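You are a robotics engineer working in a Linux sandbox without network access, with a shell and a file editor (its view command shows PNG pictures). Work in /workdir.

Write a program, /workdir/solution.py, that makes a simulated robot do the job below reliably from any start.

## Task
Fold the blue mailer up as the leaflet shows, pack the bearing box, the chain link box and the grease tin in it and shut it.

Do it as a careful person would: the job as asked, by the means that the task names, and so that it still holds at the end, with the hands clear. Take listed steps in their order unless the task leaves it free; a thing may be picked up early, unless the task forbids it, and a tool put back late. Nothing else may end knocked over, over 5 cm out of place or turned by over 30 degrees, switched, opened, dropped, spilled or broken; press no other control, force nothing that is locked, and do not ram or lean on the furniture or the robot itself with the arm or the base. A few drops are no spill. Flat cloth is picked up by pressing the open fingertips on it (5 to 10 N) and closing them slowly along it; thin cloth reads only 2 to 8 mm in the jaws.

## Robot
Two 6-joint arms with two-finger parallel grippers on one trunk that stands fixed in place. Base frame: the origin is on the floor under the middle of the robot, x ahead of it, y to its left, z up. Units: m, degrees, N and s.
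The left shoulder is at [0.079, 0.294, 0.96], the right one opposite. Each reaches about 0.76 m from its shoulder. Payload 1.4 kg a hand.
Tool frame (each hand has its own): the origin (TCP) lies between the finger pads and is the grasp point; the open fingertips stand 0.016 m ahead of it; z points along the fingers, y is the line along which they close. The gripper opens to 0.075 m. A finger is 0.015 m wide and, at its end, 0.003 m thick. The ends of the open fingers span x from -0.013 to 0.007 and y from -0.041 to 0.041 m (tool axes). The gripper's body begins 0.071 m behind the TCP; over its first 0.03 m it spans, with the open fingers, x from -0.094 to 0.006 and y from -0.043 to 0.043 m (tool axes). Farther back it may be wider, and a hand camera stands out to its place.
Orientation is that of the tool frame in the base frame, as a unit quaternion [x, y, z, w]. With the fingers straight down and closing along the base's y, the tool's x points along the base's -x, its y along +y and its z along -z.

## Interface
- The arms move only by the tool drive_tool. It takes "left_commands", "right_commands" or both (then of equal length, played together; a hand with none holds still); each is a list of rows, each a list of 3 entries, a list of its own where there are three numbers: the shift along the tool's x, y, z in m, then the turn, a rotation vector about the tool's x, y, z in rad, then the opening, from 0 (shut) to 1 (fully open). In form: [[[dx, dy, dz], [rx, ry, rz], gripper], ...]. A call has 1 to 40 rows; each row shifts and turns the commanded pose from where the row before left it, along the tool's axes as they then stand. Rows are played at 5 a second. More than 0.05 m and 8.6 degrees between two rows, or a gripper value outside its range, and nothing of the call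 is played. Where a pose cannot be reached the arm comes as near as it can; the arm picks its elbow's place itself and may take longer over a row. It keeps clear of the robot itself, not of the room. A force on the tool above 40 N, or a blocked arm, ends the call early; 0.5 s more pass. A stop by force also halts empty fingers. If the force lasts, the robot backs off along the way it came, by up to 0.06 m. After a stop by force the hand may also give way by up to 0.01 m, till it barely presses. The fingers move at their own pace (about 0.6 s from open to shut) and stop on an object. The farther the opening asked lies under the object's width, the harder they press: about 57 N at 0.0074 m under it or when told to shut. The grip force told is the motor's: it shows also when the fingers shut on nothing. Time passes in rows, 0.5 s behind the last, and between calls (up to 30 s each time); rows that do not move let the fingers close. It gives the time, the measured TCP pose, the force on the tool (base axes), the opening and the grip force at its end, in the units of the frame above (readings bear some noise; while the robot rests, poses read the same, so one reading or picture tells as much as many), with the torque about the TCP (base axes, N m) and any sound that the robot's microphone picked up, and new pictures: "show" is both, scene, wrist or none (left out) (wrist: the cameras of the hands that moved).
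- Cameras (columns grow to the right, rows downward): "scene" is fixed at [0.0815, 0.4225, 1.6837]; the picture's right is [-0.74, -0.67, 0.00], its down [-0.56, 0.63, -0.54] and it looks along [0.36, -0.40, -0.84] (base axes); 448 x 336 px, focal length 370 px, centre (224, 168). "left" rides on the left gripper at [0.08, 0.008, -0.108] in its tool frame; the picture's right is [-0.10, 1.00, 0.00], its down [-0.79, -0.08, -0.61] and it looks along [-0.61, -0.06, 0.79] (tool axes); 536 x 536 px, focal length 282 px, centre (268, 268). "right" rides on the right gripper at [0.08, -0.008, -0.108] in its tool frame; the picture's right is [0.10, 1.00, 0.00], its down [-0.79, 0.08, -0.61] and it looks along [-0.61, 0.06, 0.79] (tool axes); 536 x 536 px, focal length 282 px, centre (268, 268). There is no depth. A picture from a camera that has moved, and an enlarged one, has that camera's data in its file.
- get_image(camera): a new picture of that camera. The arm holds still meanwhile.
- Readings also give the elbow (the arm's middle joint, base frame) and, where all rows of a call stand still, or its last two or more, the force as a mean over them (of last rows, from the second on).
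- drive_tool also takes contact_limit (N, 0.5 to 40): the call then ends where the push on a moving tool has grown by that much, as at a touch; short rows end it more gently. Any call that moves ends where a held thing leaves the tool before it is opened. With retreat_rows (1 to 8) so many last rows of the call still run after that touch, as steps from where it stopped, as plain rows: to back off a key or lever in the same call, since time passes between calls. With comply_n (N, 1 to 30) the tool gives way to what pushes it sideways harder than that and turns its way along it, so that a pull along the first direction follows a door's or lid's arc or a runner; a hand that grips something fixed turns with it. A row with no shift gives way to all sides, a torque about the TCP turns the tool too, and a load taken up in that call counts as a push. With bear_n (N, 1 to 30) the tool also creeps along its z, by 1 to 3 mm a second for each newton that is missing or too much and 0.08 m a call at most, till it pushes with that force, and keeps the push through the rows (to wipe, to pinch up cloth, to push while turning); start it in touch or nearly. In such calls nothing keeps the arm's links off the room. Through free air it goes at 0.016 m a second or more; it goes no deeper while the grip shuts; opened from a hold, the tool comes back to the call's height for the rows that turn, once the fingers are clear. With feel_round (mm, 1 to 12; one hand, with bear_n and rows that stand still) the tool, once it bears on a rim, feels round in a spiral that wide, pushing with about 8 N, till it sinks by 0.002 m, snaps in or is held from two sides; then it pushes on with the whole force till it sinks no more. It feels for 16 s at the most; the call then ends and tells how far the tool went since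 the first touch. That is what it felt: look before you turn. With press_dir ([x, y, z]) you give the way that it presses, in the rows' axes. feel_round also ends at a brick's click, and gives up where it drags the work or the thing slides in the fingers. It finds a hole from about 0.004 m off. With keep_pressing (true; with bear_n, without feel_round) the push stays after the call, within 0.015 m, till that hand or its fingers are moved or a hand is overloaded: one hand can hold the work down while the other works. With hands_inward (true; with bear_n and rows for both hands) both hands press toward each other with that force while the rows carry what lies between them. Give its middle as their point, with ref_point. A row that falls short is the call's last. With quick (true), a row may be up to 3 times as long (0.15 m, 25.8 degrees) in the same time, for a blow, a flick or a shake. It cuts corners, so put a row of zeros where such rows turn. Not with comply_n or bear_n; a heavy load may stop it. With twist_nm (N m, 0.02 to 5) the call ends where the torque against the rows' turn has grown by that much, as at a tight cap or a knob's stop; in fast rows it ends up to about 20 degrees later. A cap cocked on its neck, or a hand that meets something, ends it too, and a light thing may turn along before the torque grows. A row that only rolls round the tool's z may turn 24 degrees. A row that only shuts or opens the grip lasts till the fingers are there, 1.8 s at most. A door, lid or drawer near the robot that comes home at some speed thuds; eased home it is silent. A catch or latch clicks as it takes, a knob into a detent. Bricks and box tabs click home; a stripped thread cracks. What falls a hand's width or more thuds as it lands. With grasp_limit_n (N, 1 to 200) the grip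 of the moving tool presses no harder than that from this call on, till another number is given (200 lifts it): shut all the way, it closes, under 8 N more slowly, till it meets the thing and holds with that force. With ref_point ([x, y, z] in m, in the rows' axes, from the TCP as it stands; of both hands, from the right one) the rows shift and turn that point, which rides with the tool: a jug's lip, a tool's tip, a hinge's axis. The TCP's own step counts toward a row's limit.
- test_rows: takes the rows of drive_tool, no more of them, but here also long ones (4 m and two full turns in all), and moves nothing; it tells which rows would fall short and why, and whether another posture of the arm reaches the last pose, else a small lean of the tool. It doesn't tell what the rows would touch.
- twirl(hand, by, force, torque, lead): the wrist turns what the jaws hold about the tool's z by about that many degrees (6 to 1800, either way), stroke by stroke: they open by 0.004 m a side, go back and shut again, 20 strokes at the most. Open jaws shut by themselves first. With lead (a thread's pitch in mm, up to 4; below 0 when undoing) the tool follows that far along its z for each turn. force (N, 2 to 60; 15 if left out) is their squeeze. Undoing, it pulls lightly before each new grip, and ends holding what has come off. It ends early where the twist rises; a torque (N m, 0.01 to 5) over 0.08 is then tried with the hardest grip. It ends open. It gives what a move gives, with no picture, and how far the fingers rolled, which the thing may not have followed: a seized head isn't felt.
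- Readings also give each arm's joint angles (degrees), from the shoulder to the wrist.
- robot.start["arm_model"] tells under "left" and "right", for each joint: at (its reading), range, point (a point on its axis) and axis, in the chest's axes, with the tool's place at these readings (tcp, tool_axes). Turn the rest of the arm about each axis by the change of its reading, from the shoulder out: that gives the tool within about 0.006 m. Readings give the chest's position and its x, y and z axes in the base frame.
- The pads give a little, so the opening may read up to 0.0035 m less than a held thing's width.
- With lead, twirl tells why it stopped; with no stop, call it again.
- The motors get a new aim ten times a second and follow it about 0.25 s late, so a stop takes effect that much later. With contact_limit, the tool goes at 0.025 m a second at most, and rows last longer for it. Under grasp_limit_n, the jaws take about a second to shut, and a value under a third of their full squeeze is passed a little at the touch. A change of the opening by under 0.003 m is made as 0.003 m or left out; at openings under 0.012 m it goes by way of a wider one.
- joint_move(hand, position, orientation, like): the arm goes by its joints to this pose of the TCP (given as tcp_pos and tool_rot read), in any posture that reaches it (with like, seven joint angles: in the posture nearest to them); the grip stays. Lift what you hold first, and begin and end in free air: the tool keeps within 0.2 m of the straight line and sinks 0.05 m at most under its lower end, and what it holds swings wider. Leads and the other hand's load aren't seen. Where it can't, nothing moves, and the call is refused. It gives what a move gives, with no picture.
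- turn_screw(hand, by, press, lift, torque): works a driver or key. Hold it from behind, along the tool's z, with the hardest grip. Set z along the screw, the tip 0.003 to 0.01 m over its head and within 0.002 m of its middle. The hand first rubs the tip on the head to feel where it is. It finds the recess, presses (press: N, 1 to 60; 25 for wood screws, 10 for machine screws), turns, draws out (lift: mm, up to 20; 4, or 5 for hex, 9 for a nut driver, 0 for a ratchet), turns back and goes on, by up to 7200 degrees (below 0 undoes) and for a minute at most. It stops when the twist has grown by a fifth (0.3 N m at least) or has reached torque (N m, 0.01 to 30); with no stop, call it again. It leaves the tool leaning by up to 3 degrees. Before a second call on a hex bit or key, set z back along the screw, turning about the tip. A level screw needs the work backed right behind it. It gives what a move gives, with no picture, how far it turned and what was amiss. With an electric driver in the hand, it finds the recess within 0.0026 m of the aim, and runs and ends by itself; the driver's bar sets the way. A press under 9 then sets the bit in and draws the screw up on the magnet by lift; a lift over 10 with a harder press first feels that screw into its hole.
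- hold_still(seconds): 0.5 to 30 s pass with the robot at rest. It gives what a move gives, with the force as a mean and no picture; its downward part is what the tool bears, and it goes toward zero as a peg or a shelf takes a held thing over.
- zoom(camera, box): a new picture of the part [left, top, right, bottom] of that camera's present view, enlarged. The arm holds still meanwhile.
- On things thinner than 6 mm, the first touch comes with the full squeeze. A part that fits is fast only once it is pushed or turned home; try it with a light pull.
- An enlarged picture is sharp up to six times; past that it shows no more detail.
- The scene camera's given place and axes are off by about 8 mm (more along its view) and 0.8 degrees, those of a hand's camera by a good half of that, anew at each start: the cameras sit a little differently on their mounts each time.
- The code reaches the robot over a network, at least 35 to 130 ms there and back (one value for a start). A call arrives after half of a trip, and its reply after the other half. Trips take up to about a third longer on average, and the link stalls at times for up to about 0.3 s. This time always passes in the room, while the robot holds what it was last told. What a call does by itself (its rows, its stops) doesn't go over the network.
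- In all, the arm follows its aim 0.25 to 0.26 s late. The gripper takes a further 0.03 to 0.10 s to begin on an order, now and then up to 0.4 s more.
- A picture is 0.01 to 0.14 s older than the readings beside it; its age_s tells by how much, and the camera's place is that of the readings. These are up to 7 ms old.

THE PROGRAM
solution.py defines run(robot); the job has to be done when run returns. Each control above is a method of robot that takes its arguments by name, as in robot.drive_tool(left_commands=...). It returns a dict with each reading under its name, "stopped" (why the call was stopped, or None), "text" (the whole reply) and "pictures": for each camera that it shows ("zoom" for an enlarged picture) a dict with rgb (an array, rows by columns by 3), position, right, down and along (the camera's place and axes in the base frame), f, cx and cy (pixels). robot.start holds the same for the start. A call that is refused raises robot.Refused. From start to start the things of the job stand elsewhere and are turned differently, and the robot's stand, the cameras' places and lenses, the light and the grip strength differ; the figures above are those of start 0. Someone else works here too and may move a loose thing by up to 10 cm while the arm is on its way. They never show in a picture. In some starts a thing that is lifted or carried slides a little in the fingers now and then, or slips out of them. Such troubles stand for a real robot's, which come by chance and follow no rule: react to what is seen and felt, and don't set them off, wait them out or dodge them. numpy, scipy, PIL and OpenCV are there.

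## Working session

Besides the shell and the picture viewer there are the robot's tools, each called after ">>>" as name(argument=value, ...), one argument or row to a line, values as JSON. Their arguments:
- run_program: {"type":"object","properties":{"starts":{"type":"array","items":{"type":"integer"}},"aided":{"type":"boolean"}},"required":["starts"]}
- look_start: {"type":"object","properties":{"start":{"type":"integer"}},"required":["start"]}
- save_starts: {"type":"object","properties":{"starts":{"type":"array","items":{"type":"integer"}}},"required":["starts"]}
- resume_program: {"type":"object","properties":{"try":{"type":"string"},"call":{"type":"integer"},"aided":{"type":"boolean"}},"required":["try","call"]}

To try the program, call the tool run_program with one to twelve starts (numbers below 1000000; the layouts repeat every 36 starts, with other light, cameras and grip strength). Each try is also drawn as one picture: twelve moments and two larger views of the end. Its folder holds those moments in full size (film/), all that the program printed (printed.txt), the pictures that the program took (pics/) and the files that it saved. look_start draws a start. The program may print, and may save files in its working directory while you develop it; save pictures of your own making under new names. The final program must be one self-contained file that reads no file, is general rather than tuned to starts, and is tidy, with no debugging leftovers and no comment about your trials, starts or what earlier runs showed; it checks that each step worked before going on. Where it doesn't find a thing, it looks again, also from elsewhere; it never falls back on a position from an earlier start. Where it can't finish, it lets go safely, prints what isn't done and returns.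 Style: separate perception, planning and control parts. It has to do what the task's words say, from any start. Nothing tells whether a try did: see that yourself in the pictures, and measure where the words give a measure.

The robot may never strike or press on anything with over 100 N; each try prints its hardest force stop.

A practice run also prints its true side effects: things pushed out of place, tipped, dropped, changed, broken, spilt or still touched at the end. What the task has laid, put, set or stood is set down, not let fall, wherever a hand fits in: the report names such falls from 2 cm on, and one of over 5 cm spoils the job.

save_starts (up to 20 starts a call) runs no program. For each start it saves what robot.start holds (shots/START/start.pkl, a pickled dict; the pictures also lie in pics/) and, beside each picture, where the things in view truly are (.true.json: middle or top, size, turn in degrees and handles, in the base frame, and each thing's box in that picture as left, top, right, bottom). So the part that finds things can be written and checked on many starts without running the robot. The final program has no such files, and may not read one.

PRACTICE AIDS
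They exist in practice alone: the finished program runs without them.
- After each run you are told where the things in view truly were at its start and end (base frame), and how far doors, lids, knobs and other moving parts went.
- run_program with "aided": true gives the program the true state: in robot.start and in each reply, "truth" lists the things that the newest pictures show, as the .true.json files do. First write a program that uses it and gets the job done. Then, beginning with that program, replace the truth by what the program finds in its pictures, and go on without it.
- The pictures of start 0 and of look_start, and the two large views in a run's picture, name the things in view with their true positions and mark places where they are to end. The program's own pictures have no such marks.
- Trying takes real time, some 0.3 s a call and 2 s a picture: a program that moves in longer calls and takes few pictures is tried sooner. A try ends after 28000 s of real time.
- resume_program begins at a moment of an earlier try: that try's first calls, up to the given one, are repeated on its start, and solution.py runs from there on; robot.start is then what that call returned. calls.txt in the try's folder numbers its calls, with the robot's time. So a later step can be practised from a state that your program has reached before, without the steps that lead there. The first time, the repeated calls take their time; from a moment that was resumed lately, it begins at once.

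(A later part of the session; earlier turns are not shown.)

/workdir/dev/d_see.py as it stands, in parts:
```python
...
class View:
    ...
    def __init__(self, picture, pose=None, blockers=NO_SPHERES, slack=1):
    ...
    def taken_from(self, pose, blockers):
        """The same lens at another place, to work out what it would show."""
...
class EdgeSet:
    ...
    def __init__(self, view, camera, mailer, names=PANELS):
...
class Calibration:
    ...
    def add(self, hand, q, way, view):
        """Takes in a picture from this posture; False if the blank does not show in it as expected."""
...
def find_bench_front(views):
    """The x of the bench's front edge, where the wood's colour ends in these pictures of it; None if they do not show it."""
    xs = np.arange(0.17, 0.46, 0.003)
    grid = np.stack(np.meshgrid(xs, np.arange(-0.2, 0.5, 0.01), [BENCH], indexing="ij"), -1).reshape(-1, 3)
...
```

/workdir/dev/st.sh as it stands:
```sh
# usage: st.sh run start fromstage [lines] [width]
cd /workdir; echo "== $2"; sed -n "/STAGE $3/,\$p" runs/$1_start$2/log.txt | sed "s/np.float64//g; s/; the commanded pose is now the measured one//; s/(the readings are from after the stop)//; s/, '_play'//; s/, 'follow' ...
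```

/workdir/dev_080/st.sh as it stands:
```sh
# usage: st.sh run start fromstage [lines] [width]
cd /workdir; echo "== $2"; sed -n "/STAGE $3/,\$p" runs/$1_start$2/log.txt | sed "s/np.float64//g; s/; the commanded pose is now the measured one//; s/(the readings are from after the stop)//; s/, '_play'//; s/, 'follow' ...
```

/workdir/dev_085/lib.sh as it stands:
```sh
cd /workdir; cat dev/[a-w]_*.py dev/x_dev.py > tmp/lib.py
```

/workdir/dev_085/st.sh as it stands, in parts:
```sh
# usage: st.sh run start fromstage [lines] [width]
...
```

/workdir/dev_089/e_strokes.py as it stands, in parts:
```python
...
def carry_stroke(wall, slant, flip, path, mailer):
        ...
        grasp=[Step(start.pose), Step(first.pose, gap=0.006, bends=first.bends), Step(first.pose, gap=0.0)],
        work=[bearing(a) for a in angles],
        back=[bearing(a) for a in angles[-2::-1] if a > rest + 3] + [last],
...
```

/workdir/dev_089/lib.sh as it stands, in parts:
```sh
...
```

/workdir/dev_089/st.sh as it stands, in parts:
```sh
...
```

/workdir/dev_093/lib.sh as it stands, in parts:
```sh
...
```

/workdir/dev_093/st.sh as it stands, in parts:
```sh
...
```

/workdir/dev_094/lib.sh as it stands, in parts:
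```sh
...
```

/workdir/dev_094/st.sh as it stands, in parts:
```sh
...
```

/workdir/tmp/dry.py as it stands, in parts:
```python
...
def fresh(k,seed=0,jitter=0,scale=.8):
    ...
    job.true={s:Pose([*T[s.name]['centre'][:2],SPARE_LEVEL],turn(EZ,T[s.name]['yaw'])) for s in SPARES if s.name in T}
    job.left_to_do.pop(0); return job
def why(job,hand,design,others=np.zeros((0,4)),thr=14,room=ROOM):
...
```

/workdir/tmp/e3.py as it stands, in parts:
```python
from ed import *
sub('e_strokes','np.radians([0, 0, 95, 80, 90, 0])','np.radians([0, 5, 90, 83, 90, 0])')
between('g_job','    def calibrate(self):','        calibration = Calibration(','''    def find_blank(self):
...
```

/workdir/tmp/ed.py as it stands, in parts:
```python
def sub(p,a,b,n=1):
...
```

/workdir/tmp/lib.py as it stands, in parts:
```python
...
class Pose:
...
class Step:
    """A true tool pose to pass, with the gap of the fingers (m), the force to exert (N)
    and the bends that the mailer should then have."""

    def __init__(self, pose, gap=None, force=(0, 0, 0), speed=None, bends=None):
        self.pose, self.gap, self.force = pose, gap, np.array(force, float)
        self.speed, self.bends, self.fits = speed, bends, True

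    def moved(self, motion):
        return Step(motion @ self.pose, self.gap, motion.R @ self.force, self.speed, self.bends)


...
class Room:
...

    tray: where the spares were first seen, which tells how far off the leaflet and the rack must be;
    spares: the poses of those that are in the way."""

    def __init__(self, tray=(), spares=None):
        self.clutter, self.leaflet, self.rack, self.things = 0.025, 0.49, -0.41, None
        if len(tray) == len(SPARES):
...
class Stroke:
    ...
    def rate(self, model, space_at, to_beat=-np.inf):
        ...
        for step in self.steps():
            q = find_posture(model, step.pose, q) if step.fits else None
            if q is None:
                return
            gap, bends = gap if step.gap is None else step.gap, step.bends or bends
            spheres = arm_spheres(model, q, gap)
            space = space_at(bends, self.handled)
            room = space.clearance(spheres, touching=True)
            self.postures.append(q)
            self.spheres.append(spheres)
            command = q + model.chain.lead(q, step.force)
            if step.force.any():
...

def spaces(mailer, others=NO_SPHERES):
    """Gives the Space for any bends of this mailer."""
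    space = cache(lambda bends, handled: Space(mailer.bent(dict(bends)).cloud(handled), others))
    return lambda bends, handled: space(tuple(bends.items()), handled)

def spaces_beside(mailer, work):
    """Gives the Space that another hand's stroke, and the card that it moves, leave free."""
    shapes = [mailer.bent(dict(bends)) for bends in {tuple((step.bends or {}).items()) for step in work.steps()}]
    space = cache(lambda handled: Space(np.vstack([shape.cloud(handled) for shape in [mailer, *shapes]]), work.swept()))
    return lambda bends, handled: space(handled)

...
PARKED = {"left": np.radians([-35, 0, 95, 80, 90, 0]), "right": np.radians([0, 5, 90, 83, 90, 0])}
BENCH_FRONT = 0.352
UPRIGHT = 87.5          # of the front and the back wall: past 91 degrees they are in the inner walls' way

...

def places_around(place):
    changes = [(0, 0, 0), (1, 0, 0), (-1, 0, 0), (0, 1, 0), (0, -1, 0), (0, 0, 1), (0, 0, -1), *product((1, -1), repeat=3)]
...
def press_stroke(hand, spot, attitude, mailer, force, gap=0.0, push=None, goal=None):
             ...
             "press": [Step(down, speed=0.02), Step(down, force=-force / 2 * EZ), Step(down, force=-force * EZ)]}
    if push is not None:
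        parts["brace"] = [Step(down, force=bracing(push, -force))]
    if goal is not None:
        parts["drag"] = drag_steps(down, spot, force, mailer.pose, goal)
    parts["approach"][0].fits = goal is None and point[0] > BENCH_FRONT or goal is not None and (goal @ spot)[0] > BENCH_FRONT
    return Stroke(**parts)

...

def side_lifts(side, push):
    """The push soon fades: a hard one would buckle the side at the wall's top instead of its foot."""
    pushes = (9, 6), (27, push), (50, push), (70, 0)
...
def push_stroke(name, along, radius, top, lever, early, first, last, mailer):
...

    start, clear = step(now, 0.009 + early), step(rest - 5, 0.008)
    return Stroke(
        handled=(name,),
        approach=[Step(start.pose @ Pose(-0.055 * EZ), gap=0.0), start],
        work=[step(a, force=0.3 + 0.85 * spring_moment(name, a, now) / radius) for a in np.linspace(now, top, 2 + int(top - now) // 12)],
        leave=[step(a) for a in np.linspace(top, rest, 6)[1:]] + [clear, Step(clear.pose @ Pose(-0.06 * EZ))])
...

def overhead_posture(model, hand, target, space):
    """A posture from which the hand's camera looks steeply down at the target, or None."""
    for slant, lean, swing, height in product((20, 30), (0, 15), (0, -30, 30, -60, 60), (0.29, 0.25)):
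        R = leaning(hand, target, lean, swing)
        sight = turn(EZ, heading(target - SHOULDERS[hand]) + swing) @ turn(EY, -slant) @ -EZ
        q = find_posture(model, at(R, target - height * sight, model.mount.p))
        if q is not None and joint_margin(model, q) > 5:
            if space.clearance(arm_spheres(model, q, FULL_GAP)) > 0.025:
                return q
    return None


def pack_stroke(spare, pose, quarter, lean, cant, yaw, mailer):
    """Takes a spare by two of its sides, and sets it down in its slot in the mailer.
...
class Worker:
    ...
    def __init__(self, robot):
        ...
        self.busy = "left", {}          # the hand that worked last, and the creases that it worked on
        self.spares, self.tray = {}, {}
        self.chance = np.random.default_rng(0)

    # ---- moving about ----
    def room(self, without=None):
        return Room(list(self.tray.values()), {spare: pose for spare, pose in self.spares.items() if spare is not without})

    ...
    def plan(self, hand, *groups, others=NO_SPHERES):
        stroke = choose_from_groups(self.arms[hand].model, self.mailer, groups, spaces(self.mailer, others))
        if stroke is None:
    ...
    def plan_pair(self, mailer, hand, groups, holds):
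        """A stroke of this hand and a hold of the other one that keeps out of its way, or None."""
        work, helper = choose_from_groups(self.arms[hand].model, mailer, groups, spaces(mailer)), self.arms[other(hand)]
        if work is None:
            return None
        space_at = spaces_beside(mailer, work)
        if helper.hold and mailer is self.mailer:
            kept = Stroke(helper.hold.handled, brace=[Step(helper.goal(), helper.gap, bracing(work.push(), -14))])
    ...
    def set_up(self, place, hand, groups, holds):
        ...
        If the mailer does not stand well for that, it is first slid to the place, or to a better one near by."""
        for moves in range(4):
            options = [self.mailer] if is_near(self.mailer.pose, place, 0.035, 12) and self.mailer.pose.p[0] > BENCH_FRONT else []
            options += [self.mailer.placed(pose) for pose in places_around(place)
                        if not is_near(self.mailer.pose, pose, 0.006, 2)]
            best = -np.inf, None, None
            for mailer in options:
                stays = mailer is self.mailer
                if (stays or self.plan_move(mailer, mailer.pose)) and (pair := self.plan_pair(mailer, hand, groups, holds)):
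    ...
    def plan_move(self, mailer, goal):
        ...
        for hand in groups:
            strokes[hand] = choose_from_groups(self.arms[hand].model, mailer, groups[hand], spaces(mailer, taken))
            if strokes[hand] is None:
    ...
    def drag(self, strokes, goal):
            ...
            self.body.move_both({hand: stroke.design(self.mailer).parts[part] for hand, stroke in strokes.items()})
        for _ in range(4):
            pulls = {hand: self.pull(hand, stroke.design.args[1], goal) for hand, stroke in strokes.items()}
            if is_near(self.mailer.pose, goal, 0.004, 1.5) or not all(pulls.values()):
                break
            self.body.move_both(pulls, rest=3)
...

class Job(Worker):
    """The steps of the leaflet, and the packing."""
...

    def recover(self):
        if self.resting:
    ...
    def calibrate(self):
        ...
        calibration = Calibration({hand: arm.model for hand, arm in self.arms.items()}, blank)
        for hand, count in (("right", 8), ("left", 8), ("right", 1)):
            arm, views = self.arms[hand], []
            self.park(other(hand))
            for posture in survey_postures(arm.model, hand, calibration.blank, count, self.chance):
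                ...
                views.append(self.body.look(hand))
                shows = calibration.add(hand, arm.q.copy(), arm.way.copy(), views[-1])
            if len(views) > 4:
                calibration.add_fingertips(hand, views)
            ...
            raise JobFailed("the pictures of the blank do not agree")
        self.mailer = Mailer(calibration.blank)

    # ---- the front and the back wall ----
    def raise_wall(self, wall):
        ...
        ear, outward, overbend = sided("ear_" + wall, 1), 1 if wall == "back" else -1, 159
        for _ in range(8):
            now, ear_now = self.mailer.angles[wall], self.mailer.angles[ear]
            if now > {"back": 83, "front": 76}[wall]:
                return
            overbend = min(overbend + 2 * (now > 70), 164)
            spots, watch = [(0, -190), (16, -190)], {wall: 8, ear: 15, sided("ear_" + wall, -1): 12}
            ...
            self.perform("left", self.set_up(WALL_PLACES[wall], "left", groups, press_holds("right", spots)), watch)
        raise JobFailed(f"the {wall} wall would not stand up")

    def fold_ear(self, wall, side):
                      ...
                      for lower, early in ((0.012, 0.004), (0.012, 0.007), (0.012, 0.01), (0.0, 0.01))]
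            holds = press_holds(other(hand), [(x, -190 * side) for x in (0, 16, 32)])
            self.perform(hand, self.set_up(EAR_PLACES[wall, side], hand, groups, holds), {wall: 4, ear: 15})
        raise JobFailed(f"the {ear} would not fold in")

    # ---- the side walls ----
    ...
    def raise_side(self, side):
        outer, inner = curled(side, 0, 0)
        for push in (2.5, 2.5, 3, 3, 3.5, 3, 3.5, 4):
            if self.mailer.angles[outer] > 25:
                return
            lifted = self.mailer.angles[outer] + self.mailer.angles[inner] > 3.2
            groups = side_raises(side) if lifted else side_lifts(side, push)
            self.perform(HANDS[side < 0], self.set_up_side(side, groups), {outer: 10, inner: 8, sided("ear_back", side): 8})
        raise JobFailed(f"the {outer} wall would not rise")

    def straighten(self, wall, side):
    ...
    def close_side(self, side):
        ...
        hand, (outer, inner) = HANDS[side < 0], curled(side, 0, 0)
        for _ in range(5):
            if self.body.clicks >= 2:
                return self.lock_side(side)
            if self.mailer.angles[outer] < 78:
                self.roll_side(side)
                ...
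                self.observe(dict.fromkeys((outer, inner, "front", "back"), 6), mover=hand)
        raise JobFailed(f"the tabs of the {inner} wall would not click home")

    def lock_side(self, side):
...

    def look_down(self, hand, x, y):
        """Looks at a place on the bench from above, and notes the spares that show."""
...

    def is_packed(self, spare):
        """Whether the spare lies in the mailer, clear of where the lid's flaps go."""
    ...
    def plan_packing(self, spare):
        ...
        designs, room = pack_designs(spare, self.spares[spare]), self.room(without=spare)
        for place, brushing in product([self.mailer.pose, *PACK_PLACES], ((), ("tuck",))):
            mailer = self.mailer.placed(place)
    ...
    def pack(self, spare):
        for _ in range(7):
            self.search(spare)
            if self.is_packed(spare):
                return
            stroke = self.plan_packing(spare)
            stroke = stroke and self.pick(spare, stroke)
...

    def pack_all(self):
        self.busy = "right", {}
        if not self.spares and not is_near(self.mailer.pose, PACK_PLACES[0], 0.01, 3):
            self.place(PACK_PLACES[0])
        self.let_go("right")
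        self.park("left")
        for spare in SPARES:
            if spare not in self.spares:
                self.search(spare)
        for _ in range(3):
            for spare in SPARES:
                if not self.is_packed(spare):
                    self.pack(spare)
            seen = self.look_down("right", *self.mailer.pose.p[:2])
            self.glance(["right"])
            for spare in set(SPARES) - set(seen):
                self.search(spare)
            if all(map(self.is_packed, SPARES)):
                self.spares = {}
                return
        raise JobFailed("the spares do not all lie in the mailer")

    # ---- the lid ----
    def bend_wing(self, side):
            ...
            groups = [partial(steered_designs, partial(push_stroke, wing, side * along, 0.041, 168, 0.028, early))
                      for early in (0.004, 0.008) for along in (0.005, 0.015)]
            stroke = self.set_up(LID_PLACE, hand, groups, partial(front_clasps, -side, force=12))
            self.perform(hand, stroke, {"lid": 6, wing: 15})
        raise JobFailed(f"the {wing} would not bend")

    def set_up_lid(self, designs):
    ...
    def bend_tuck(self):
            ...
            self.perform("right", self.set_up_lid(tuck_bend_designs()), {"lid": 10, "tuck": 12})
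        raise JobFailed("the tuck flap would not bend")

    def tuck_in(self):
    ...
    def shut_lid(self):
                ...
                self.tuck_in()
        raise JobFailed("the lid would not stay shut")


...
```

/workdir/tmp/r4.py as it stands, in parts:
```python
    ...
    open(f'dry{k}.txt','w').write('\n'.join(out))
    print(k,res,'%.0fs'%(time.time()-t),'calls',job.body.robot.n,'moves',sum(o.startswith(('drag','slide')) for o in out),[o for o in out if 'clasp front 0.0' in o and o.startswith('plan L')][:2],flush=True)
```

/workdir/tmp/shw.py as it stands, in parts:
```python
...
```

```bash
cd /workdir/tmp && cat > r8.py <<'E'
from dry import *
job=getjob('094_start31/s11'); job.mailer=job.mailer.placed(bench_place(.367,.13,0))
job.tray={s:np.array(p) for s,p in zip(SPARES,([.381,-.187,.743],[.384,-.112,.743],[.379,-.257,.743]))}
job.arms['left'].aim=job.arms['left'].command=PARKED['left']
model=job.arms['right'].model; sp=job.space('right')
for target in (np.array([.367,.13,.743]),np.array([.369,.178,.743])):
  for slant, lean, swing, height in product((20, 30), (0, 15), (0, -30, 30, -60, 60), (0.29, 0.25)):
        R = leaning('right', target, lean, swing)
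        sight = turn(EZ, heading(target - SHOULDERS['right']) + swing) @ turn(EY, -slant) @ -EZ
        q = find_posture(model, at(R, target - height * sight, model.mount.p))
        print((slant,lean,swing,height),'-' if q is None else '%.0f/%.0f'%(joint_margin(model,q),1e3*sp.clearance(arm_spheres(model,q,FULL_GAP))),end=' ')
  print()
E
python3 r8.py; cd ..; python3 tmp/shw.py 2 094_start31/spa412 094_start31/spa424 2>&1 | tail -2
```

```text
(20, 0, 0, 0.29) - (20, 0, 0, 0.25) - (20, 0, -30, 0.29) - (20, 0, -30, 0.25) - (20, 0, 30, 0.29) - (20, 0, 30, 0.25) - (20, 0, -60, 0.29) - (20, 0, -60, 0.25) - (20, 0, 60, 0.29) - (20, 0, 60, 0.25) - (20, 15, 0, 0.29) - (20, 15, 0, 0.25) - (20, 15, -30, 0.29) - (20, 15, -30, 0.25) - (20, 15, 30, 0.29) - (20, 15, 30, 0.25) - (20, 15, -60, 0.29) - (20, 15, -60, 0.25) - (20, 15, 60, 0.29) - (20, 15, 60, 0.25) - (30, 0, 0, 0.29) - (30, 0, 0, 0.25) - (30, 0, -30, 0.29) - (30, 0, -30, 0.25) - (30, 0, 30, 0.29) - (30, 0, 30, 0.25) - (30, 0, -60, 0.29) - (30, 0, -60, 0.25) - (30, 0, 60, 0.29) - (30, 0, 60, 0.25) - (30, 15, 0, 0.29) 23/13 (30, 15, 0, 0.25) 19/0 (30, 15, -30, 0.29) 14/25 (30, 15, -30, 0.25) 11/5 (30, 15, 30, 0.29) 20/12 (30, 15, 30, 0.25) 18/9 (30, 15, -60, 0.29) - (30, 15, -60, 0.25) - (30, 15, 60, 0.29) - (30, 15, 60, 0.25) 6/3 
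(20, 0, 0, 0.29) - (20, 0, 0, 0.25) - (20, 0, -30, 0.29) - (20, 0, -30, 0.25) - (20, 0, 30, 0.29) - (20, 0, 30, 0.25) - (20, 0, -60, 0.29) - (20, 0, -60, 0.25) - (20, 0, 60, 0.29) - (20, 0, 60, 0.25) - (20, 15, 0, 0.29) - (20, 15, 0, 0.25) - (20, 15, -30, 0.29) - (20, 15, -30, 0.25) - (20, 15, 30, 0.29) - (20, 15, 30, 0.25) - (20, 15, -60, 0.29) - (20, 15, -60, 0.25) - (20, 15, 60, 0.29) - (20, 15, 60, 0.25) - (30, 0, 0, 0.29) - (30, 0, 0, 0.25) - (30, 0, -30, 0.29) - (30, 0, -30, 0.25) - (30, 0, 30, 0.29) - (30, 0, 30, 0.25) - (30, 0, -60, 0.29) - (30, 0, -60, 0.25) - (30, 0, 60, 0.29) - (30, 0, 60, 0.25) - (30, 15, 0, 0.29) - (30, 15, 0, 0.25) - (30, 15, -30, 0.29) - (30, 15, -30, 0.25) - (30, 15, 30, 0.29) - (30, 15, 30, 0.25) - (30, 15, -60, 0.29) - (30, 15, -60, 0.25) - (30, 15, 60, 0.29) - (30, 15, 60, 0.25) - 
```

```bash
cd /workdir && sh dev/st.sh 094 33 s09 200 130 | sed '/STAGE s10/,$d' | grep -v "^  see" ; grep STOP runs/094_start33/log.txt | cut -c1-200; sh dev/st.sh 094 33 s12 200 170 | sed '/STAGE s13/,$d' | grep -v "^  see"
```

```text
== 33
STAGE s09 roll in the right side wall #295 t781
plan L draw back 1 31 -1 m16 
plan R press right [-0.008 -0.04  0  ] (28, 0, 0) m8 
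      #297 outerR=39
      #306 ebL=90
      #307 back=85
      #308 ebL=85
plan R roll -1 -0.014 30 -1 m13 
plan L clasp front 0.072 -30 1 m6 
      #317 efL=84 front=88 M=[0.394, 0.238, 0.742] -1 t0
      #322 ebR=90 innerR=11 outerR=90 topR=19
     > roll_s sweep [90, 15, 88, 88] err [-2  2  2] F [-2 -5  2] | T 90 19 11 88 84
      #323 topR=68
     > roll_s sweep [90, 45, 88, 88] err [ 8 -2  2] F [ 2 -2  1] | T 90 68 10 88 84
      #324 topR=80
     > roll_s sweep [90, 45, 88, 88] err [ 4 -2  1] F [-2 -3  2] | T 90 80 10 88 84
      #325 innerR=48 topR=96
     > roll_s lower [90, 75, 88, 88] err [ 1 -1  4] F [-3 -4  3] | T 90 96 48 88 85
      #326 innerR=96 topR=74
     > roll_s pinch [] err [3 3 6] F [1 1 0] | T 90 74 96 88 85
      #328 innerR=100
     > roll_s iron [] err [-3  2 11] F [-2 -4 20] | T 90 72 100 88 85
      #329 topR=71
      #330 ebR=87 innerR=59 outerR=52 topR=53
     > roll_s leave [90, 90, 88, 88] err [-1 -1 -2] F [ 0  0 -2] | T 52 53 59 88 85
      #335 front=85
plan R roll -1 -0.01 32 -1 m15 
plan L clasp front 0.065 -34 1 m9 
      #339 front=88 M=[0.396, 0.241, 0.742] 2 t0
      #342 ebR=98 outerR=59 topR=56
      #344 ebR=102
      #345 ebR=89 outerR=89 topR=53
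     > roll_s sweep [90, 61, 88, 88] err [-1  0 -2] F [-2 -4  1] | T 89 53 59 88 84
      #346 innerR=70 outerR=85 topR=63
     > roll_s sweep [90, 61, 88, 88] err [-3 -4 -8] F [-2 -4  1] | T 85 63 70 88 84
      #347 innerR=81 outerR=88 topR=73
     > roll_s lower [90, 75, 88, 88] err [-4 -3 -9] F [-2 -5  1] | T 88 73 81 88 85
      #348 innerR=110 topR=69
      #349 topR=72
     > roll_s pinch [] err [ 0 -2 -5] F [2 5 0] | T 90 72 108 88 84
      #351 innerR=106
     > roll_s iron [] err [-6 -2  2] F [-5 -4 18] | T 90 74 106 88 84
      #352 topR=75
      #353 innerR=103
     > roll_s leave [90, 90, 88, 88] err [ 1 -3 -4] F [-1 -1 -2] | T 90 76 103 88 84
plan R seat -1 -0.005 34 0 -1 m16 
      #365 innerR=97 topR=82
   SOUND 365 click, click
     > seat_s work [] err [-1  0 -4] F [ 0  1 14] | T 90 82 97 88 84
     > seat_s leave [] err [ 2 -2  0] F [ 1 -1 -1] | T 90 82 97 88 84
   STOP 348 stopped in row 2 (right hand): the held thing left the tool; the commanded pose is now the measured one
== 33
STAGE s12 bend the lids right wing #453 t1176
plan R push wing_right -0.005 0.041 168 0.028 0.004 z[ 0.1 0.8 -0.6] z[ 0.5 0.5 -0.7] m22 
plan L clasp front 0.05 -35 1 m19 
slide [0.398 0.11 ] 0 clasp outer_right 0.01 42 -1 m21
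      #458 M=[0.407, 0.113, 0.741] 1 t0 bearing box=[0.409, 0.158, 0.751] chain link box=[0.406, 0.108, 0.751] grease tin=[0.41, 0.066, 0.752]
plan R push wing_right -0.005 0.041 168 0.028 0.004 z[ 0.1 0.8 -0.6] z[ 0.5 0.5 -0.7] m23 
plan L clasp front 0.05 -35 1 m19 
      #466 M=[0.408, 0.114, 0.742] 3 t0
      #472 lid=3 wingR=32 M=[0.418, 0.126, 0.743] 11 t1 bearing box=[0.412, 0.171, 0.752] chain link box=[0.418, 0.121, 0.753] grease tin=[0.428, 0.08, 0.755]
      #473 back=91 lid=0 wingR=18 M=[0.409, 0.123, 0.742] 6 t0 chain link box=[0.409, 0.118, 0.752] grease tin=[0.416, 0.077, 0.752]
plan R push wing_right -0.005 0.041 168 0.028 0.004 z[ 0.4 0.7 -0.6] z[ 0.6 0.5 -0.6] m14 
      #482 wingR=64 M=[0.415, 0.13, 0.742] 10 t0 grease tin=[0.425, 0.084, 0.752]
      #483 wingR=31 M=[0.407, 0.123, 0.742] 5 t0 grease tin=[0.413, 0.077, 0.752]
plan R push wing_right -0.005 0.041 168 0.028 0.004 z[ 0.4 0.7 -0.6] z[ 0.4 0.7 -0.6] m22 
      #492 lid=-4 wingR=159
      #493 wingR=82
      #496 lid=-2
plan R push wing_right -0.005 0.041 168 0.028 0.004 z[ 0.6 0.5 -0.6] z[ 0.6 0.5 -0.6] m30 
      #502 wingR=167
      #503 wingR=89
FAIL the wing_right would not bend [run, run, work, attempt, bend_wing]
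free_hands #505
```

```bash
cd /workdir && for k in 30 32 34; do sh dev/st.sh 094 $k s12 200 400 | sed '/STAGE s14/,$d' | grep -v "^  see\|clasp" | sed 's/\(bearing box\|chain link box\|grease tin\)=\[[^]]*\]//g; s/0.041 168 0.028//'| cut -c1-110; done; sh dev/st.sh 094 33 s12 200 170 | sed '/STAGE s13/,$d' | grep "^  see" | head -12
```

```text
== 30
STAGE s12 bend the lids right wing #460 t1214
plan R push wing_right -0.005  0.004 z[ 0.1 0.8 -0.6] z[ 0.5 0.5 -0.7] m22 
      #469 lid=-4 wingR=166
      #470 lid=-2 wingR=86
plan R push wing_right -0.005  0.004 z[ 0.6 0.5 -0.6] z[ 0.6 0.5 -0.6] m30 
      #480 M=[0.372, 0.125, 0.742] 0 t0
      #481 front=91 M=[0.392, 0.113, 0.741] 0 t0   
      #484 M=[0.405, 0.109, 0.741] 0 t0   
plan R push wing_right -0.005  0.004 z[ 0.6 0.5 -0.6] z[ 0.6 0.5 -0.6] m29 
      #492 M=[0.406, 0.111, 0.742] 3 t0
      #497 wingR=163
      #498 wingR=90
STAGE s13 bend the lids left wing #502 t1344
plan L push wing_left 0.005  0.004 z[ 0.1 -0.8 -0.6] z[ 0.1 -0.8 -0.6] m13 
      #512 lid=-5 wingL=165
      #513 wingL=86
== 32
STAGE s12 bend the lids right wing #469 t1225
plan R push wing_right -0.005  0.004 z[ 0.1 0.8 -0.6] z[ 0.5 0.5 -0.7] m23 
      #474 M=[0.393, 0.11, 0.742] 0 t0   
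plan R push wing_right -0.005  0.004 z[ 0.1 0.8 -0.6] z[ 0.5 0.5 -0.7] m23 
      #485 lid=3 wingR=34 M=[0.404, 0.122, 0.745] 10 t2   
      #486 lid=0 wingR=19 M=[0.395, 0.117, 0.742] 4 t0  
plan R push wing_right -0.005  0.004 z[ 0.4 0.7 -0.6] z[ 0.6 0.5 -0.6] m14 
      #495 wingR=66 M=[0.401, 0.124, 0.742] 9 t0 
      #496 wingR=32 M=[0.392, 0.118, 0.742] 4 t0  
plan R push wing_right -0.005  0.004 z[ 0.4 0.7 -0.6] z[ 0.4 0.7 -0.6] m22 
      #505 lid=-4 wingR=162
      #506 wingR=84
      #509 lid=-2
STAGE s13 bend the lids left wing #510 t1364
plan L push wing_left 0.005  0.004 z[-0 -0.7 -0.7] z[ 0.1 -0.8 -0.6] m13 
      #524 lid=-5 wingL=158
      #525 wingL=82
plan L push wing_left 0.005  0.004 z[ 0.2 -0.4 -0.9] z[ 0.2 -0.4 -0.9] m16 
      #528 lid=-2
      #532 M=[0.393, 0.116, 0.742] 1 t0
      #536 lid=-5 wingL=164
      #537 wingL=88
== 34
STAGE s12 bend the lids right wing #447 t1194
plan R push wing_right -0.005  0.004 z[ 0.1 0.8 -0.6] z[ 0.5 0.5 -0.7] m22 
      #458 lid=3 wingR=35 M=[0.366, 0.135, 0.743] 10 t1   
      #459 wingR=18 M=[0.356, 0.129, 0.742] 3 t0  
plan R push wing_right -0.005  0.004 z[ 0.4 0.7 -0.6] z[ 0.6 0.5 -0.6] m14 
      #470 M=[0.38, 0.111, 0.741] 1 t0   
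plan R push wing_right -0.005  0.004 z[ 0.1 0.8 -0.6] z[ 0.4 0.7 -0.6] m22 
      #478 M=[0.38, 0.113, 0.742] 3 t0
      #482 lid=-4 wingR=158
      #483 wingR=82
plan R push wing_right -0.005  0.004 z[ 0.6 0.5 -0.6] z[ 0.6 0.5 -0.6] m30 
      #491 wingR=167
      #492 wingR=89
STAGE s13 bend the lids left wing #496 t1347
plan L push wing_left 0.005  0.004 z[-0 -0.7 -0.7] z[ 0.1 -0.8 -0.6] m12 
      #497 lid=-1
      #508 lid=-5 wingL=160
      #509 wingL=83
plan L push wing_left 0.005  0.004 z[ 0.2 -0.4 -0.9] z[ 0.2 -0.4 -0.9] m16 
      #512 lid=-2
      #516 M=[0.381, 0.11, 0.742] 0 t0
      #522 lid=-5 wingL=168
      #523 wingL=89
  see#455 [0.367 0.129] -1 s0.77/147 
  see#460 [0.394 0.11 ] 1 s0.96/180 
  see#464 [0.395 0.111] 2 s0.81/118 
  see#468 [0.394 0.118] 3 s0.97/174 
  see#475 [0.396 0.124] 6 s0.74/284 wingR=123(18) lid=1 
  see#475 [0.396 0.125] 5 s0.81/294 wingR=18 lid=2 
  see#477 [0.396 0.126] 6 s0.79/444 wingR=124(18) lid=1 
  see#477 [0.396 0.126] 5 s0.88/458 wingR=18 lid=1 
  see#477 [0.396 0.126] 6 s0.88/458 wingR=18 lid=1 
  see#480 [0.398 0.123] 6 s0.96/97 
  see#485 [0.395 0.124] 5 s0.69/305 wingR=112(31) lid=2 [wingR, lid]
  see#485 [0.395 0.124] 4 s0.91/239 wingR=31 lid=2 
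```

```bash
cd /workdir && f(){ sh dev/st.sh 094 $1 $2 200 400 | sed "/STAGE $3/,\$d" | grep -v "^  see" | cut -c1-110; }; f 30 s07 s08; f 30 s10 s11 | grep -v "^      #"; f 32 s03 s04; f 34 s08 s09; f 31 s09 s10 | grep -v "^      #"
```

```text
== 30
STAGE s07 raise the left side wall #245 t637
plan L lift outer_left inner_left 0.0 0.061 20 104 (9, 6)..[70 0] 0 -1 m17 
plan R press right [ 0  -0.025 0  ] (40, -25, 0) m13 
drag [0.374 0.236] -3 press right [ 0  -0.185 0  ] (0, 25, 0) m18 press left [0  0.185 0  ] (0, 0, 0) m25
      #253 M=[0.393, 0.233, 0.742] -6 t0
      #256 M=[0.386, 0.236, 0.742] -3 t0
plan L lift outer_left inner_left 0.0 0.061 20 104 (9, 6)..[70 0] 0 -1 m17 
plan R press right [ 0  -0.025 0  ] (40, -25, 0) m13 
      #266 front=74
plan L lift outer_left inner_left 0.0 0.061 20 104 (9, 6)..[70 0] 0 -1 m17 
      #285 innerL=12 outerL=49 topL=12
      #286 ebL=88 innerL=7 outerL=86 topL=8
      #287 ebL=83 innerL=1 outerL=41 topL=1
== 30
STAGE s10 roll in the left side wall #353 t949
plan L roll 1 -0.018 23 -1 m14 
plan R clasp outer_right 0.022 26 -1 m8 
     > roll_s sweep [90, 15, 88, 88] err [-2 -1 -1] F [0 2 3] | T 90 20 13 88 88
     > roll_s sweep [90, 45, 88, 88] err [ 7  2 -2] F [3 2 2] | T 90 71 10 88 88
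     > roll_s sweep [90, 45, 88, 88] err [ 4  1 -2] F [2 2 1] | T 90 85 10 88 88
     > roll_s lower [90, 75, 88, 88] err [3 1 0] F [0 1 4] | T 90 100 44 88 88
     > roll_s pinch [] err [ 3 -3  2] F [-3  2  3] | T 90 86 79 88 88
     > roll_s iron [] err [-2 -4  6] F [-4  0 30] | T 89 86 80 88 88
     > roll_s leave [90, 90, 88, 88] err [-1 -3 -4] F [ 0  0 -2] | T 55 58 47 88 88
plan L roll 1 -0.018 23 -1 m17 
     > roll_s sweep [90, 57, 88, 88] err [-2 -2 -4] F [2 3 0] | T 90 57 47 88 88
     > roll_s sweep [90, 57, 88, 88] err [ 1  2 -4] F [2 2 0] | T 86 70 54 88 88
     > roll_s lower [90, 75, 88, 88] err [ 0  0 -4] F [0 1 4] | T 90 85 65 88 88
     > roll_s pinch [] err [ 1  0 -2] F [-3  0  1] | T 90 71 110 88 88
   SOUND 387 click, click
     > roll_s iron [] err [ 0 -1 -3] F [-2  0 20] | T 90 80 100 89 88
     > roll_s leave [90, 90, 88, 88] err [-1 -2 -3] F [ 0  0 -2] | T 90 80 99 89 88
== 32
STAGE s03 fold in the left back ear #182 t448
plan L push ear_back_left -0.012 0.044 166 0.03 0.004 z[-0 -0.5 -0.9] z[ 0.3 -0.6 -0.7] m15 
plan R press right [ 0  -0.19 0 ] (15, 0, 0) m23 
drag [0.368 0.248] 4 press right [ 0  -0.185 0  ] (15, 0, 0) m17 press left [0  0.185 0  ] (0, 0, 0) m29
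      #190 M=[0.382, 0.244, 0.742] 2 t0
      #193 M=[0.376, 0.245, 0.742] 3 t0
      #196 M=[0.372, 0.245, 0.742] 3 t0
plan L push ear_back_left -0.012 0.044 166 0.03 0.004 z[-0 -0.5 -0.9] z[ 0.3 -0.6 -0.7] m16 
plan R press right [ 0  -0.19 0 ] (15, 0, 0) m27 
      #208 back=76 ebL=141
      #209 ebL=56
plan L push ear_back_left -0.012 0.044 166 0.03 0.004 z[ 0.2 -0.4 -0.9] z[ 0.3 -0.6 -0.7] m16 
      #222 back=72 ebL=166
      #223 ebL=85
== 34
STAGE s08 raise the right side wall #280 t732
plan R lift outer_right inner_right 0.0 0.061 20 104 (9, 6)..[70 0] 0 -1 m10 
plan L press left [0  0.025 0  ] (15, 0, 0) m19 
plan R lift outer_right inner_right 0.0 0.061 20 104 (9, 6)..[70 0] 0 -1 m11 
plan R lift outer_right inner_right 0.0 0.061 20 104 (9, 6)..[70 0] 0 -1 m11 
      #315 innerR=12 outerR=38 topR=13
      #316 innerR=6 outerR=82
      #317 innerR=1 topR=5
== 31
STAGE s09 roll in the right side wall #295 t782
plan L draw back 1 31 -1 m16 
plan R press right [-0.008 -0.04  0  ] (28, 0, 0) m7 
plan R press right [-0.008 -0.025 0  ] (28, -25, -45) m13 
plan L draw back 1 31 -1 m16 
plan R roll -1 -0.018 26 -1 m12 
plan L clasp front 0.068 -32 1 m6 
     > roll_s sweep [90, 15, 88, 88] err [-1  2  0] F [-2 -5  1] | T 90 24 9 88 86
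     > roll_s sweep [90, 45, 88, 88] err [ 7 -1  0] F [ 1 -2  0] | T 90 69 11 88 86
     > roll_s sweep [90, 45, 88, 88] err [ 3 -1 -3] F [-2 -4  2] | T 90 84 10 88 86
     > roll_s lower [90, 75, 88, 88] err [ 3 -1  0] F [-2 -6  1] | T 90 99 47 88 86
     > roll_s pinch [] err [4 0 2] F [3 4 1] | T 90 72 109 88 86
   SOUND 338 click, click
     > roll_s iron [] err [ 1 -1  6] F [-2 -2 20] | T 90 80 100 88 86
     > roll_s leave [90, 90, 88, 88] err [7 0 2] F [-2 -4  0] | T 90 81 99 88 86
```

```bash
cd /workdir && cat > tmp/e4.py <<'E'
from ed import *
# bench front
sub('d_see','np.arange(0.17, 0.46, 0.003)','np.arange(0.11, 0.46, 0.003)')
sub('e_plan','''    and the bends that the mailer should then have."""''','''    and the bends that the mailer should then have; foot: the x from which on the bench has to bear it."""''')
sub('e_plan','''self.speed, self.bends, self.fits = speed, bends, True

    def moved(self, motion):
        return Step(motion @ self.pose, self.gap, motion.R @ self.force, self.speed, self.bends)
''','''self.speed, self.bends, self.fits, self.foot = speed, bends, True, np.inf
''')
sub('e_plan','''    tray: where the spares''','''    front: the x of the bench's front edge; tray: where the spares''')
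sub('e_plan','''def __init__(self, tray=(), spares=None):
        self.clutter, self.leaflet''','''def __init__(self, front=0.0, tray=(), spares=None):
        self.front, self.clutter, self.leaflet''')
sub('e_plan','= 0.025, 0.49, -0.41, None','= front, 0.025, 0.49, -0.41, None')
sub('e_plan','''            q = find_posture(model, step.pose, q) if step.fits else None
            if q is None:
                return
            gap, bends = gap if step.gap is None else step.gap, step.bends or bends
            spheres = arm_spheres(model, q, gap)
            space = space_at(bends, self.handled)
''','''            gap, bends = gap if step.gap is None else step.gap, step.bends or bends
            space = space_at(bends, self.handled)
            q = find_posture(model, step.pose, q) if step.fits and step.foot > space.room.front else None
            if q is None:
                return
            spheres = arm_spheres(model, q, gap)
''')
sub('e_plan','def spaces(mailer, others=NO_SPHERES):','def spaces(mailer, room, others=NO_SPHERES):')
sub('e_plan','.cloud(handled), others))','.cloud(handled), others, room))')
sub('e_plan','def spaces_beside(mailer, work):','def spaces_beside(mailer, room, work):')
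sub('e_plan','work.swept()))\n','work.swept(), room))\n')
sub('e_strokes','BENCH_FRONT = 0.352\n','')
between('e_strokes','def places_around','def at(','''def on_bench(place, room, margin=0.066):
    """The place, or as much farther from the robot as keeps it this far from the bench's edge."""
    return place.shifted(max(0.0, room.front + margin - place.p[0]) * EX)


def places_around(place):
    changes = [(0, 0, 0), (1, 0, 0), (-1, 0, 0), (0, 1, 0), (0, -1, 0), (0, 0, 1), (0, 0, -1), *product((1, -1), repeat=3)]
    return [Pose(place.p + [0.015 * x, 0.015 * y, 0], turn(EZ, 7 * yaw) @ place.R) for x, y, yaw in changes]


''')
sub('e_strokes','''    parts["approach"][0].fits = goal is None and point[0] > BENCH_FRONT or goal is not None and (goal @ spot)[0] > BENCH_FRONT
''','''    parts["approach"][0].foot = min(point[0], ((goal or mailer.pose) @ spot)[0]) - gap / 2 * abs(R[0, 1]) - 0.028
''')
sub('e_strokes','''    if push is not None:
        parts["brace"] = [Step(pose, force=bracing(push, -force))]
''','''    if push is not None:
        parts["brace"] = [Step(pose, force=bracing(push, -force))]
        parts["approach"][0].foot = wall.centre[0]
''')
sub('e_strokes','''    start, clear = step(now, 0.009 + early), step(rest - 5, 0.008)
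''','''    start, clear = step(now, 0.009 + early), step(rest - 5, 0.008)
    angles = [*np.linspace(now, top, 2 + int(top - now) // 12), *[top] * 4]
''')
sub('e_strokes','for a in np.linspace(now, top, 2 + int(top - now) // 12)],','for a in angles],')
sub('g_job','''        self.spares, self.tray = {}, {}
''','''        self.spares, self.tray = {}, {}
        self.bench = Room()
''')
sub('g_job','return Room(list(self.tray.values()), {spare: pose for spare, pose in self.spares.items() if spare is not without})',
 'spares = {spare: pose for spare, pose in self.spares.items() if spare is not without}\n        return Room(self.bench.front, list(self.tray.values()), spares)')
sub('g_job','spaces(self.mailer, others))','spaces(self.mailer, self.bench, others))')
sub('g_job','''        work, helper = choose_from_groups(self.arms[hand].model, mailer, groups, spaces(mailer)), self.arms[other(hand)]
        if work is None:
            return None
        space_at = spaces_beside(mailer, work)
''','''        work = choose_from_groups(self.arms[hand].model, mailer, groups, spaces(mailer, self.bench))
        if work is None:
            return None
        helper, space_at = self.arms[other(hand)], spaces_beside(mailer, self.bench, work)
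''')
sub('g_job','spaces(mailer, taken))','spaces(mailer, self.bench, taken))')
sub('g_job','''        for moves in range(4):
            options = [self.mailer] if is_near(self.mailer.pose, place, 0.035, 12) and self.mailer.pose.p[0] > BENCH_FRONT else []
''','''        place = on_bench(place, self.bench)
        for moves in range(4):
            options = [self.mailer] if is_near(self.mailer.pose, place, 0.035, 12) else []
''')
sub('g_job','''            best = -np.inf, None, None
            for mailer in options:
''','''            best = -np.inf, None, None
            for mailer in [option for option in options if option.pose.p[0] > self.bench.front + 0.04]:
''')
sub('g_job','''        for hand, count in (("right", 8), ("left", 8), ("right", 1)):
            arm, views = self.arms[hand], []
''','''        survey = []
        for hand, count in (("right", 8), ("left", 8), ("right", 1)):
            arm, views = self.arms[hand], []
''')
sub('g_job','''                shows = calibration.add(hand, arm.q.copy(), arm.way.copy(), views[-1])
''','''                survey.append((views[-1], arm.model, arm.q.copy(), arm.way.copy()))
                shows = calibration.add(hand, *survey[-1][2:], views[-1])
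''')
sub('g_job','''        self.mailer = Mailer(calibration.blank)
''','''        front = find_bench_front([view.taken_from(model.camera(q, way), view.blockers) for view, model, q, way in survey])
        self.mailer, self.bench = Mailer(calibration.blank), Room(front or min(0.345, calibration.blank.p[0] - 0.1))
''')
# until
sub('g_job','''class Job(Worker):''','''def until(done, tries, complaint):
    """Counts the tries of a step till it is done."""
    for count in range(tries + 1):
        if done():
            return
        if count == tries:
            raise JobFailed(complaint)
        yield count


class Job(Worker):''')
sub('g_job','''        for _ in range(8):
            now, ear_now = self.mailer.angles[wall], self.mailer.angles[ear]
            if now > {"back": 83, "front": 76}[wall]:
                return
''','''        for _ in until(self.past(wall, {"back": 83, "front": 76}[wall]), 8, f"the {wall} wall would not stand up"):
            now, ear_now = self.mailer.angles[wall], self.mailer.angles[ear]
''')
sub('g_job','''        raise JobFailed(f"the {wall} wall would not stand up")
''','')
sub('g_job','''        for _ in range(4):
            if self.mailer.angles[ear] > 80:
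                return
''','''        watch = {wall: 4, ear: 15} | ({sided("wing", side): 8} if wall == "back" else {})
        for _ in until(self.past(ear, 80), 4, f"the {ear} would not fold in"):
''')
sub('g_job','''groups, holds), {wall: 4, ear: 15})
        raise JobFailed(f"the {ear} would not fold in")
''','''groups, holds), watch)
''')
sub('g_job','[(x, -190 * side) for x in (0, 16, 32)]','[(x, -190 * side) for x in (0, 16)]')
sub('g_job','''        for push in (2.5, 2.5, 3, 3, 3.5, 3, 3.5, 4):
            if self.mailer.angles[outer] > 25:
                return
''','''        for count in until(self.past(outer, 25), 8, f"the {outer} wall would not rise"):
''')
sub('g_job','side_lifts(side, push)\n','side_lifts(side, 2.5 + count // 2 / 2)\n')
sub('g_job','''        raise JobFailed(f"the {outer} wall would not rise")
''','')
sub('g_job','''        for _ in range(5):
            if self.body.clicks >= 2:
                return self.lock_side(side)
''','''        for _ in until(lambda: self.body.clicks >= 2, 5, f"the tabs of the {inner} wall would not click home"):
''')
sub('g_job','''        raise JobFailed(f"the tabs of the {inner} wall would not click home")
''','''        self.lock_side(side)
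''')
sub('g_job','''    def recover(self):''','''    def past(self, crease, angle):
        return lambda: self.mailer.angles[crease] > angle

    def recover(self):''')
sub('g_llid','''        for _ in range(4):
            if self.mailer.angles[wing] > 83:
                return
''','''        for _ in until(self.past(wing, 83), 5, f"the {wing} would not bend"):
''')
sub('g_llid','for along in (0.005, 0.015)]','for along in (-0.012, 0.005)]')
sub('g_llid','''        raise JobFailed(f"the {wing} would not bend")
''','')
sub('g_llid','''        for _ in range(4):
            if self.mailer.angles["tuck"] > 42:
                return
''','''        for _ in until(self.past("tuck", 42), 4, "the tuck flap would not bend"):
''')
sub('g_llid','''        raise JobFailed("the tuck flap would not bend")
''','')
sub('g_llid','''        for _ in range(5):
            if self.mailer.opening() < 4:
                return
''','''        for _ in until(lambda: self.mailer.opening() < 4, 5, "the lid would not stay shut"):
''')
sub('g_llid','''        raise JobFailed("the lid would not stay shut")
''','')
# looking for spares
between('e_tpack','def overhead_posture','def pack_stroke','''def overhead_posture(model, hand, target, space):
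    """A posture from which the hand's camera looks steeply down at the target, or None."""
    for slant, lean, swing, height in product((20, 30), (0, 15, 28), (0, -30, 30, -60, 60), (0.29, 0.25, 0.33)):
        R = leaning(hand, target, lean, swing)
        sight = turn(EZ, heading(target - SHOULDERS[hand]) + swing) @ turn(EY, -slant) @ -EZ
        q = find_posture(model, at(R, target - height * sight, model.mount.p))
        if q is not None and joint_margin(model, q) > 5:
            if space.clearance(arm_spheres(model, q, FULL_GAP)) > 0.02:
                return q
    return None


''')
between('g_kpack','    def look_down','    def is_packed','''    def look_down(self, x, y):
        """Looks at a place on the bench from above, and notes the spares that show."""
        hand = "left" if y > 0.07 else "right"
        self.park(other(hand))
        posture = overhead_posture(self.arms[hand].model, hand, np.array([x, y, SPARE_LEVEL]), self.space(hand))
        if posture is None:
            return {}
        self.go(hand, posture, FULL_GAP)
        view = self.body.look(hand)
        seen = {spare: pose for spare in SPARES if (pose := find_spare(view, spare))}
        self.spares |= seen
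        self.tray = {spare: pose.p for spare, pose in seen.items()} | self.tray
        return seen

    def search(self, spare):
        """Whether the spare is found, where it last was or anywhere else."""
        last = [self.spares[spare].p[:2]] if spare in self.spares else []
        return any(spare in self.look_down(*place) for place in [*last, *LOOKOUTS, self.mailer.pose.p[:2]])

''')
sub('g_kpack','''        for place, brushing in product([self.mailer.pose, *PACK_PLACES], ((), ("tuck",))):''','''        places = [on_bench(place, room, 0.04) for place in PACK_PLACES]
        for place, brushing in product([self.mailer.pose, *places], ((), ("tuck",))):''')
sub('g_kpack','''            self.search(spare)
            if self.is_packed(spare):
                return
            stroke''','''            if not self.search(spare):
                raise JobFailed(f"the {spare.name} is nowhere to be seen")
            if self.is_packed(spare):
                return
            self.park("left")
            stroke''')
between('g_kpack','    def pack_all','\0' and '','''    def pack_all(self):
        self.busy, place = ("right", {}), on_bench(PACK_PLACES[0], self.bench, 0.04)
        if not self.spares and not is_near(self.mailer.pose, place, 0.01, 3):
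            self.place(place)
        self.let_go("right")
        for spare in SPARES:
            if spare not in self.spares:
                self.search(spare)
        for _ in range(3):
            for spare in SPARES:
                if spare not in self.spares or not self.is_packed(spare):
                    self.pack(spare)
            seen = self.look_down(*self.mailer.pose.p[:2])
            self.glance(["left"])
            for spare in set(SPARES) - set(seen):
                self.search(spare)
            if all(map(self.is_packed, SPARES)):
                self.spares = {}
                return
        raise JobFailed("the spares do not all lie in the mailer")

''')
E
cd tmp && python3 e4.py && cd .. && grep -n "\.moved(\|BENCH_FRONT\|look_down(\|Room(" dev/[a-w]_*.py | cut -c1-150; sh dev/lib.sh; cat > tmp/edges.py <<'E'
EDGE={35:.338,34:.293,33:.218,32:.281,31:.221,30:.175,29:.296,28:.341,27:.281,8:.236,26:.281,24:.224,23:.275,17:.275,16:.23,15:.326,12:.284,11:.224,10:.281,9:.284,7:.233,6:.332,5:.23,3:.275,25:.233,21:.182,20:.329,2:.335,18:.239,13:.344,1:.23,0:.28,4:.19,14:.3,19:.18,22:.23}
E
cd tmp; sed -i "s/    job.left_to_do.pop(0); return job/    from edges import EDGE; job.bench=Room(EDGE[k]); job.left_to_do.pop(0); return job/" dry.py; rm -rf st; sed -i "s/\[o for o in out if 'clasp front 0.0' in o and o.startswith('plan L')\]\[:2\]/'low',[o[5:22]+o[o.rfind(' m'):] for o in out if o.startswith('plan') and re.search(r' m[0-4] ',o+' ')][:6]/" r4.py; (python3 r4.py 13 35 30 > a.txt 2>&1 &  python3 r4.py 28 2 21 > b.txt 2>&1; wait); cat a.txt b.txt
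```

```text
dev/e_plan.py:86:ROOM = Room()
dev/g_job.py:16:        self.bench = Room()
dev/g_job.py:23:        return Room(self.bench.front, list(self.tray.values()), spares)
dev/g_job.py:385:        self.mailer, self.bench = Mailer(calibration.blank), Room(front or min(0.345, calibration.blank.p[0] - 0.1))
dev/g_kpack.py:4:    def look_down(self, x, y):
dev/g_kpack.py:21:        return any(spare in self.look_down(*place) for place in [*last, *LOOKOUTS, self.mailer.pose.p[:2]])
dev/g_kpack.py:113:            seen = self.look_down(*self.mailer.pose.p[:2])
13 ok 102s calls 256 moves 7 low ['R pack bearing bo m4 ', 'R pack grease tin m2 ']
35 ok 123s calls 256 moves 7 low []
30 ok 85s calls 261 moves 7 low ['L carry back 39 1 m3 ']
28 ok 122s calls 256 moves 7 low ['R pack bearing bo m0 ']
2 ok 121s calls 256 moves 7 low []
21 ok 79s calls 261 moves 8 low ['L push ear_front_ m4 ', 'R push ear_back_r m3 ']
```

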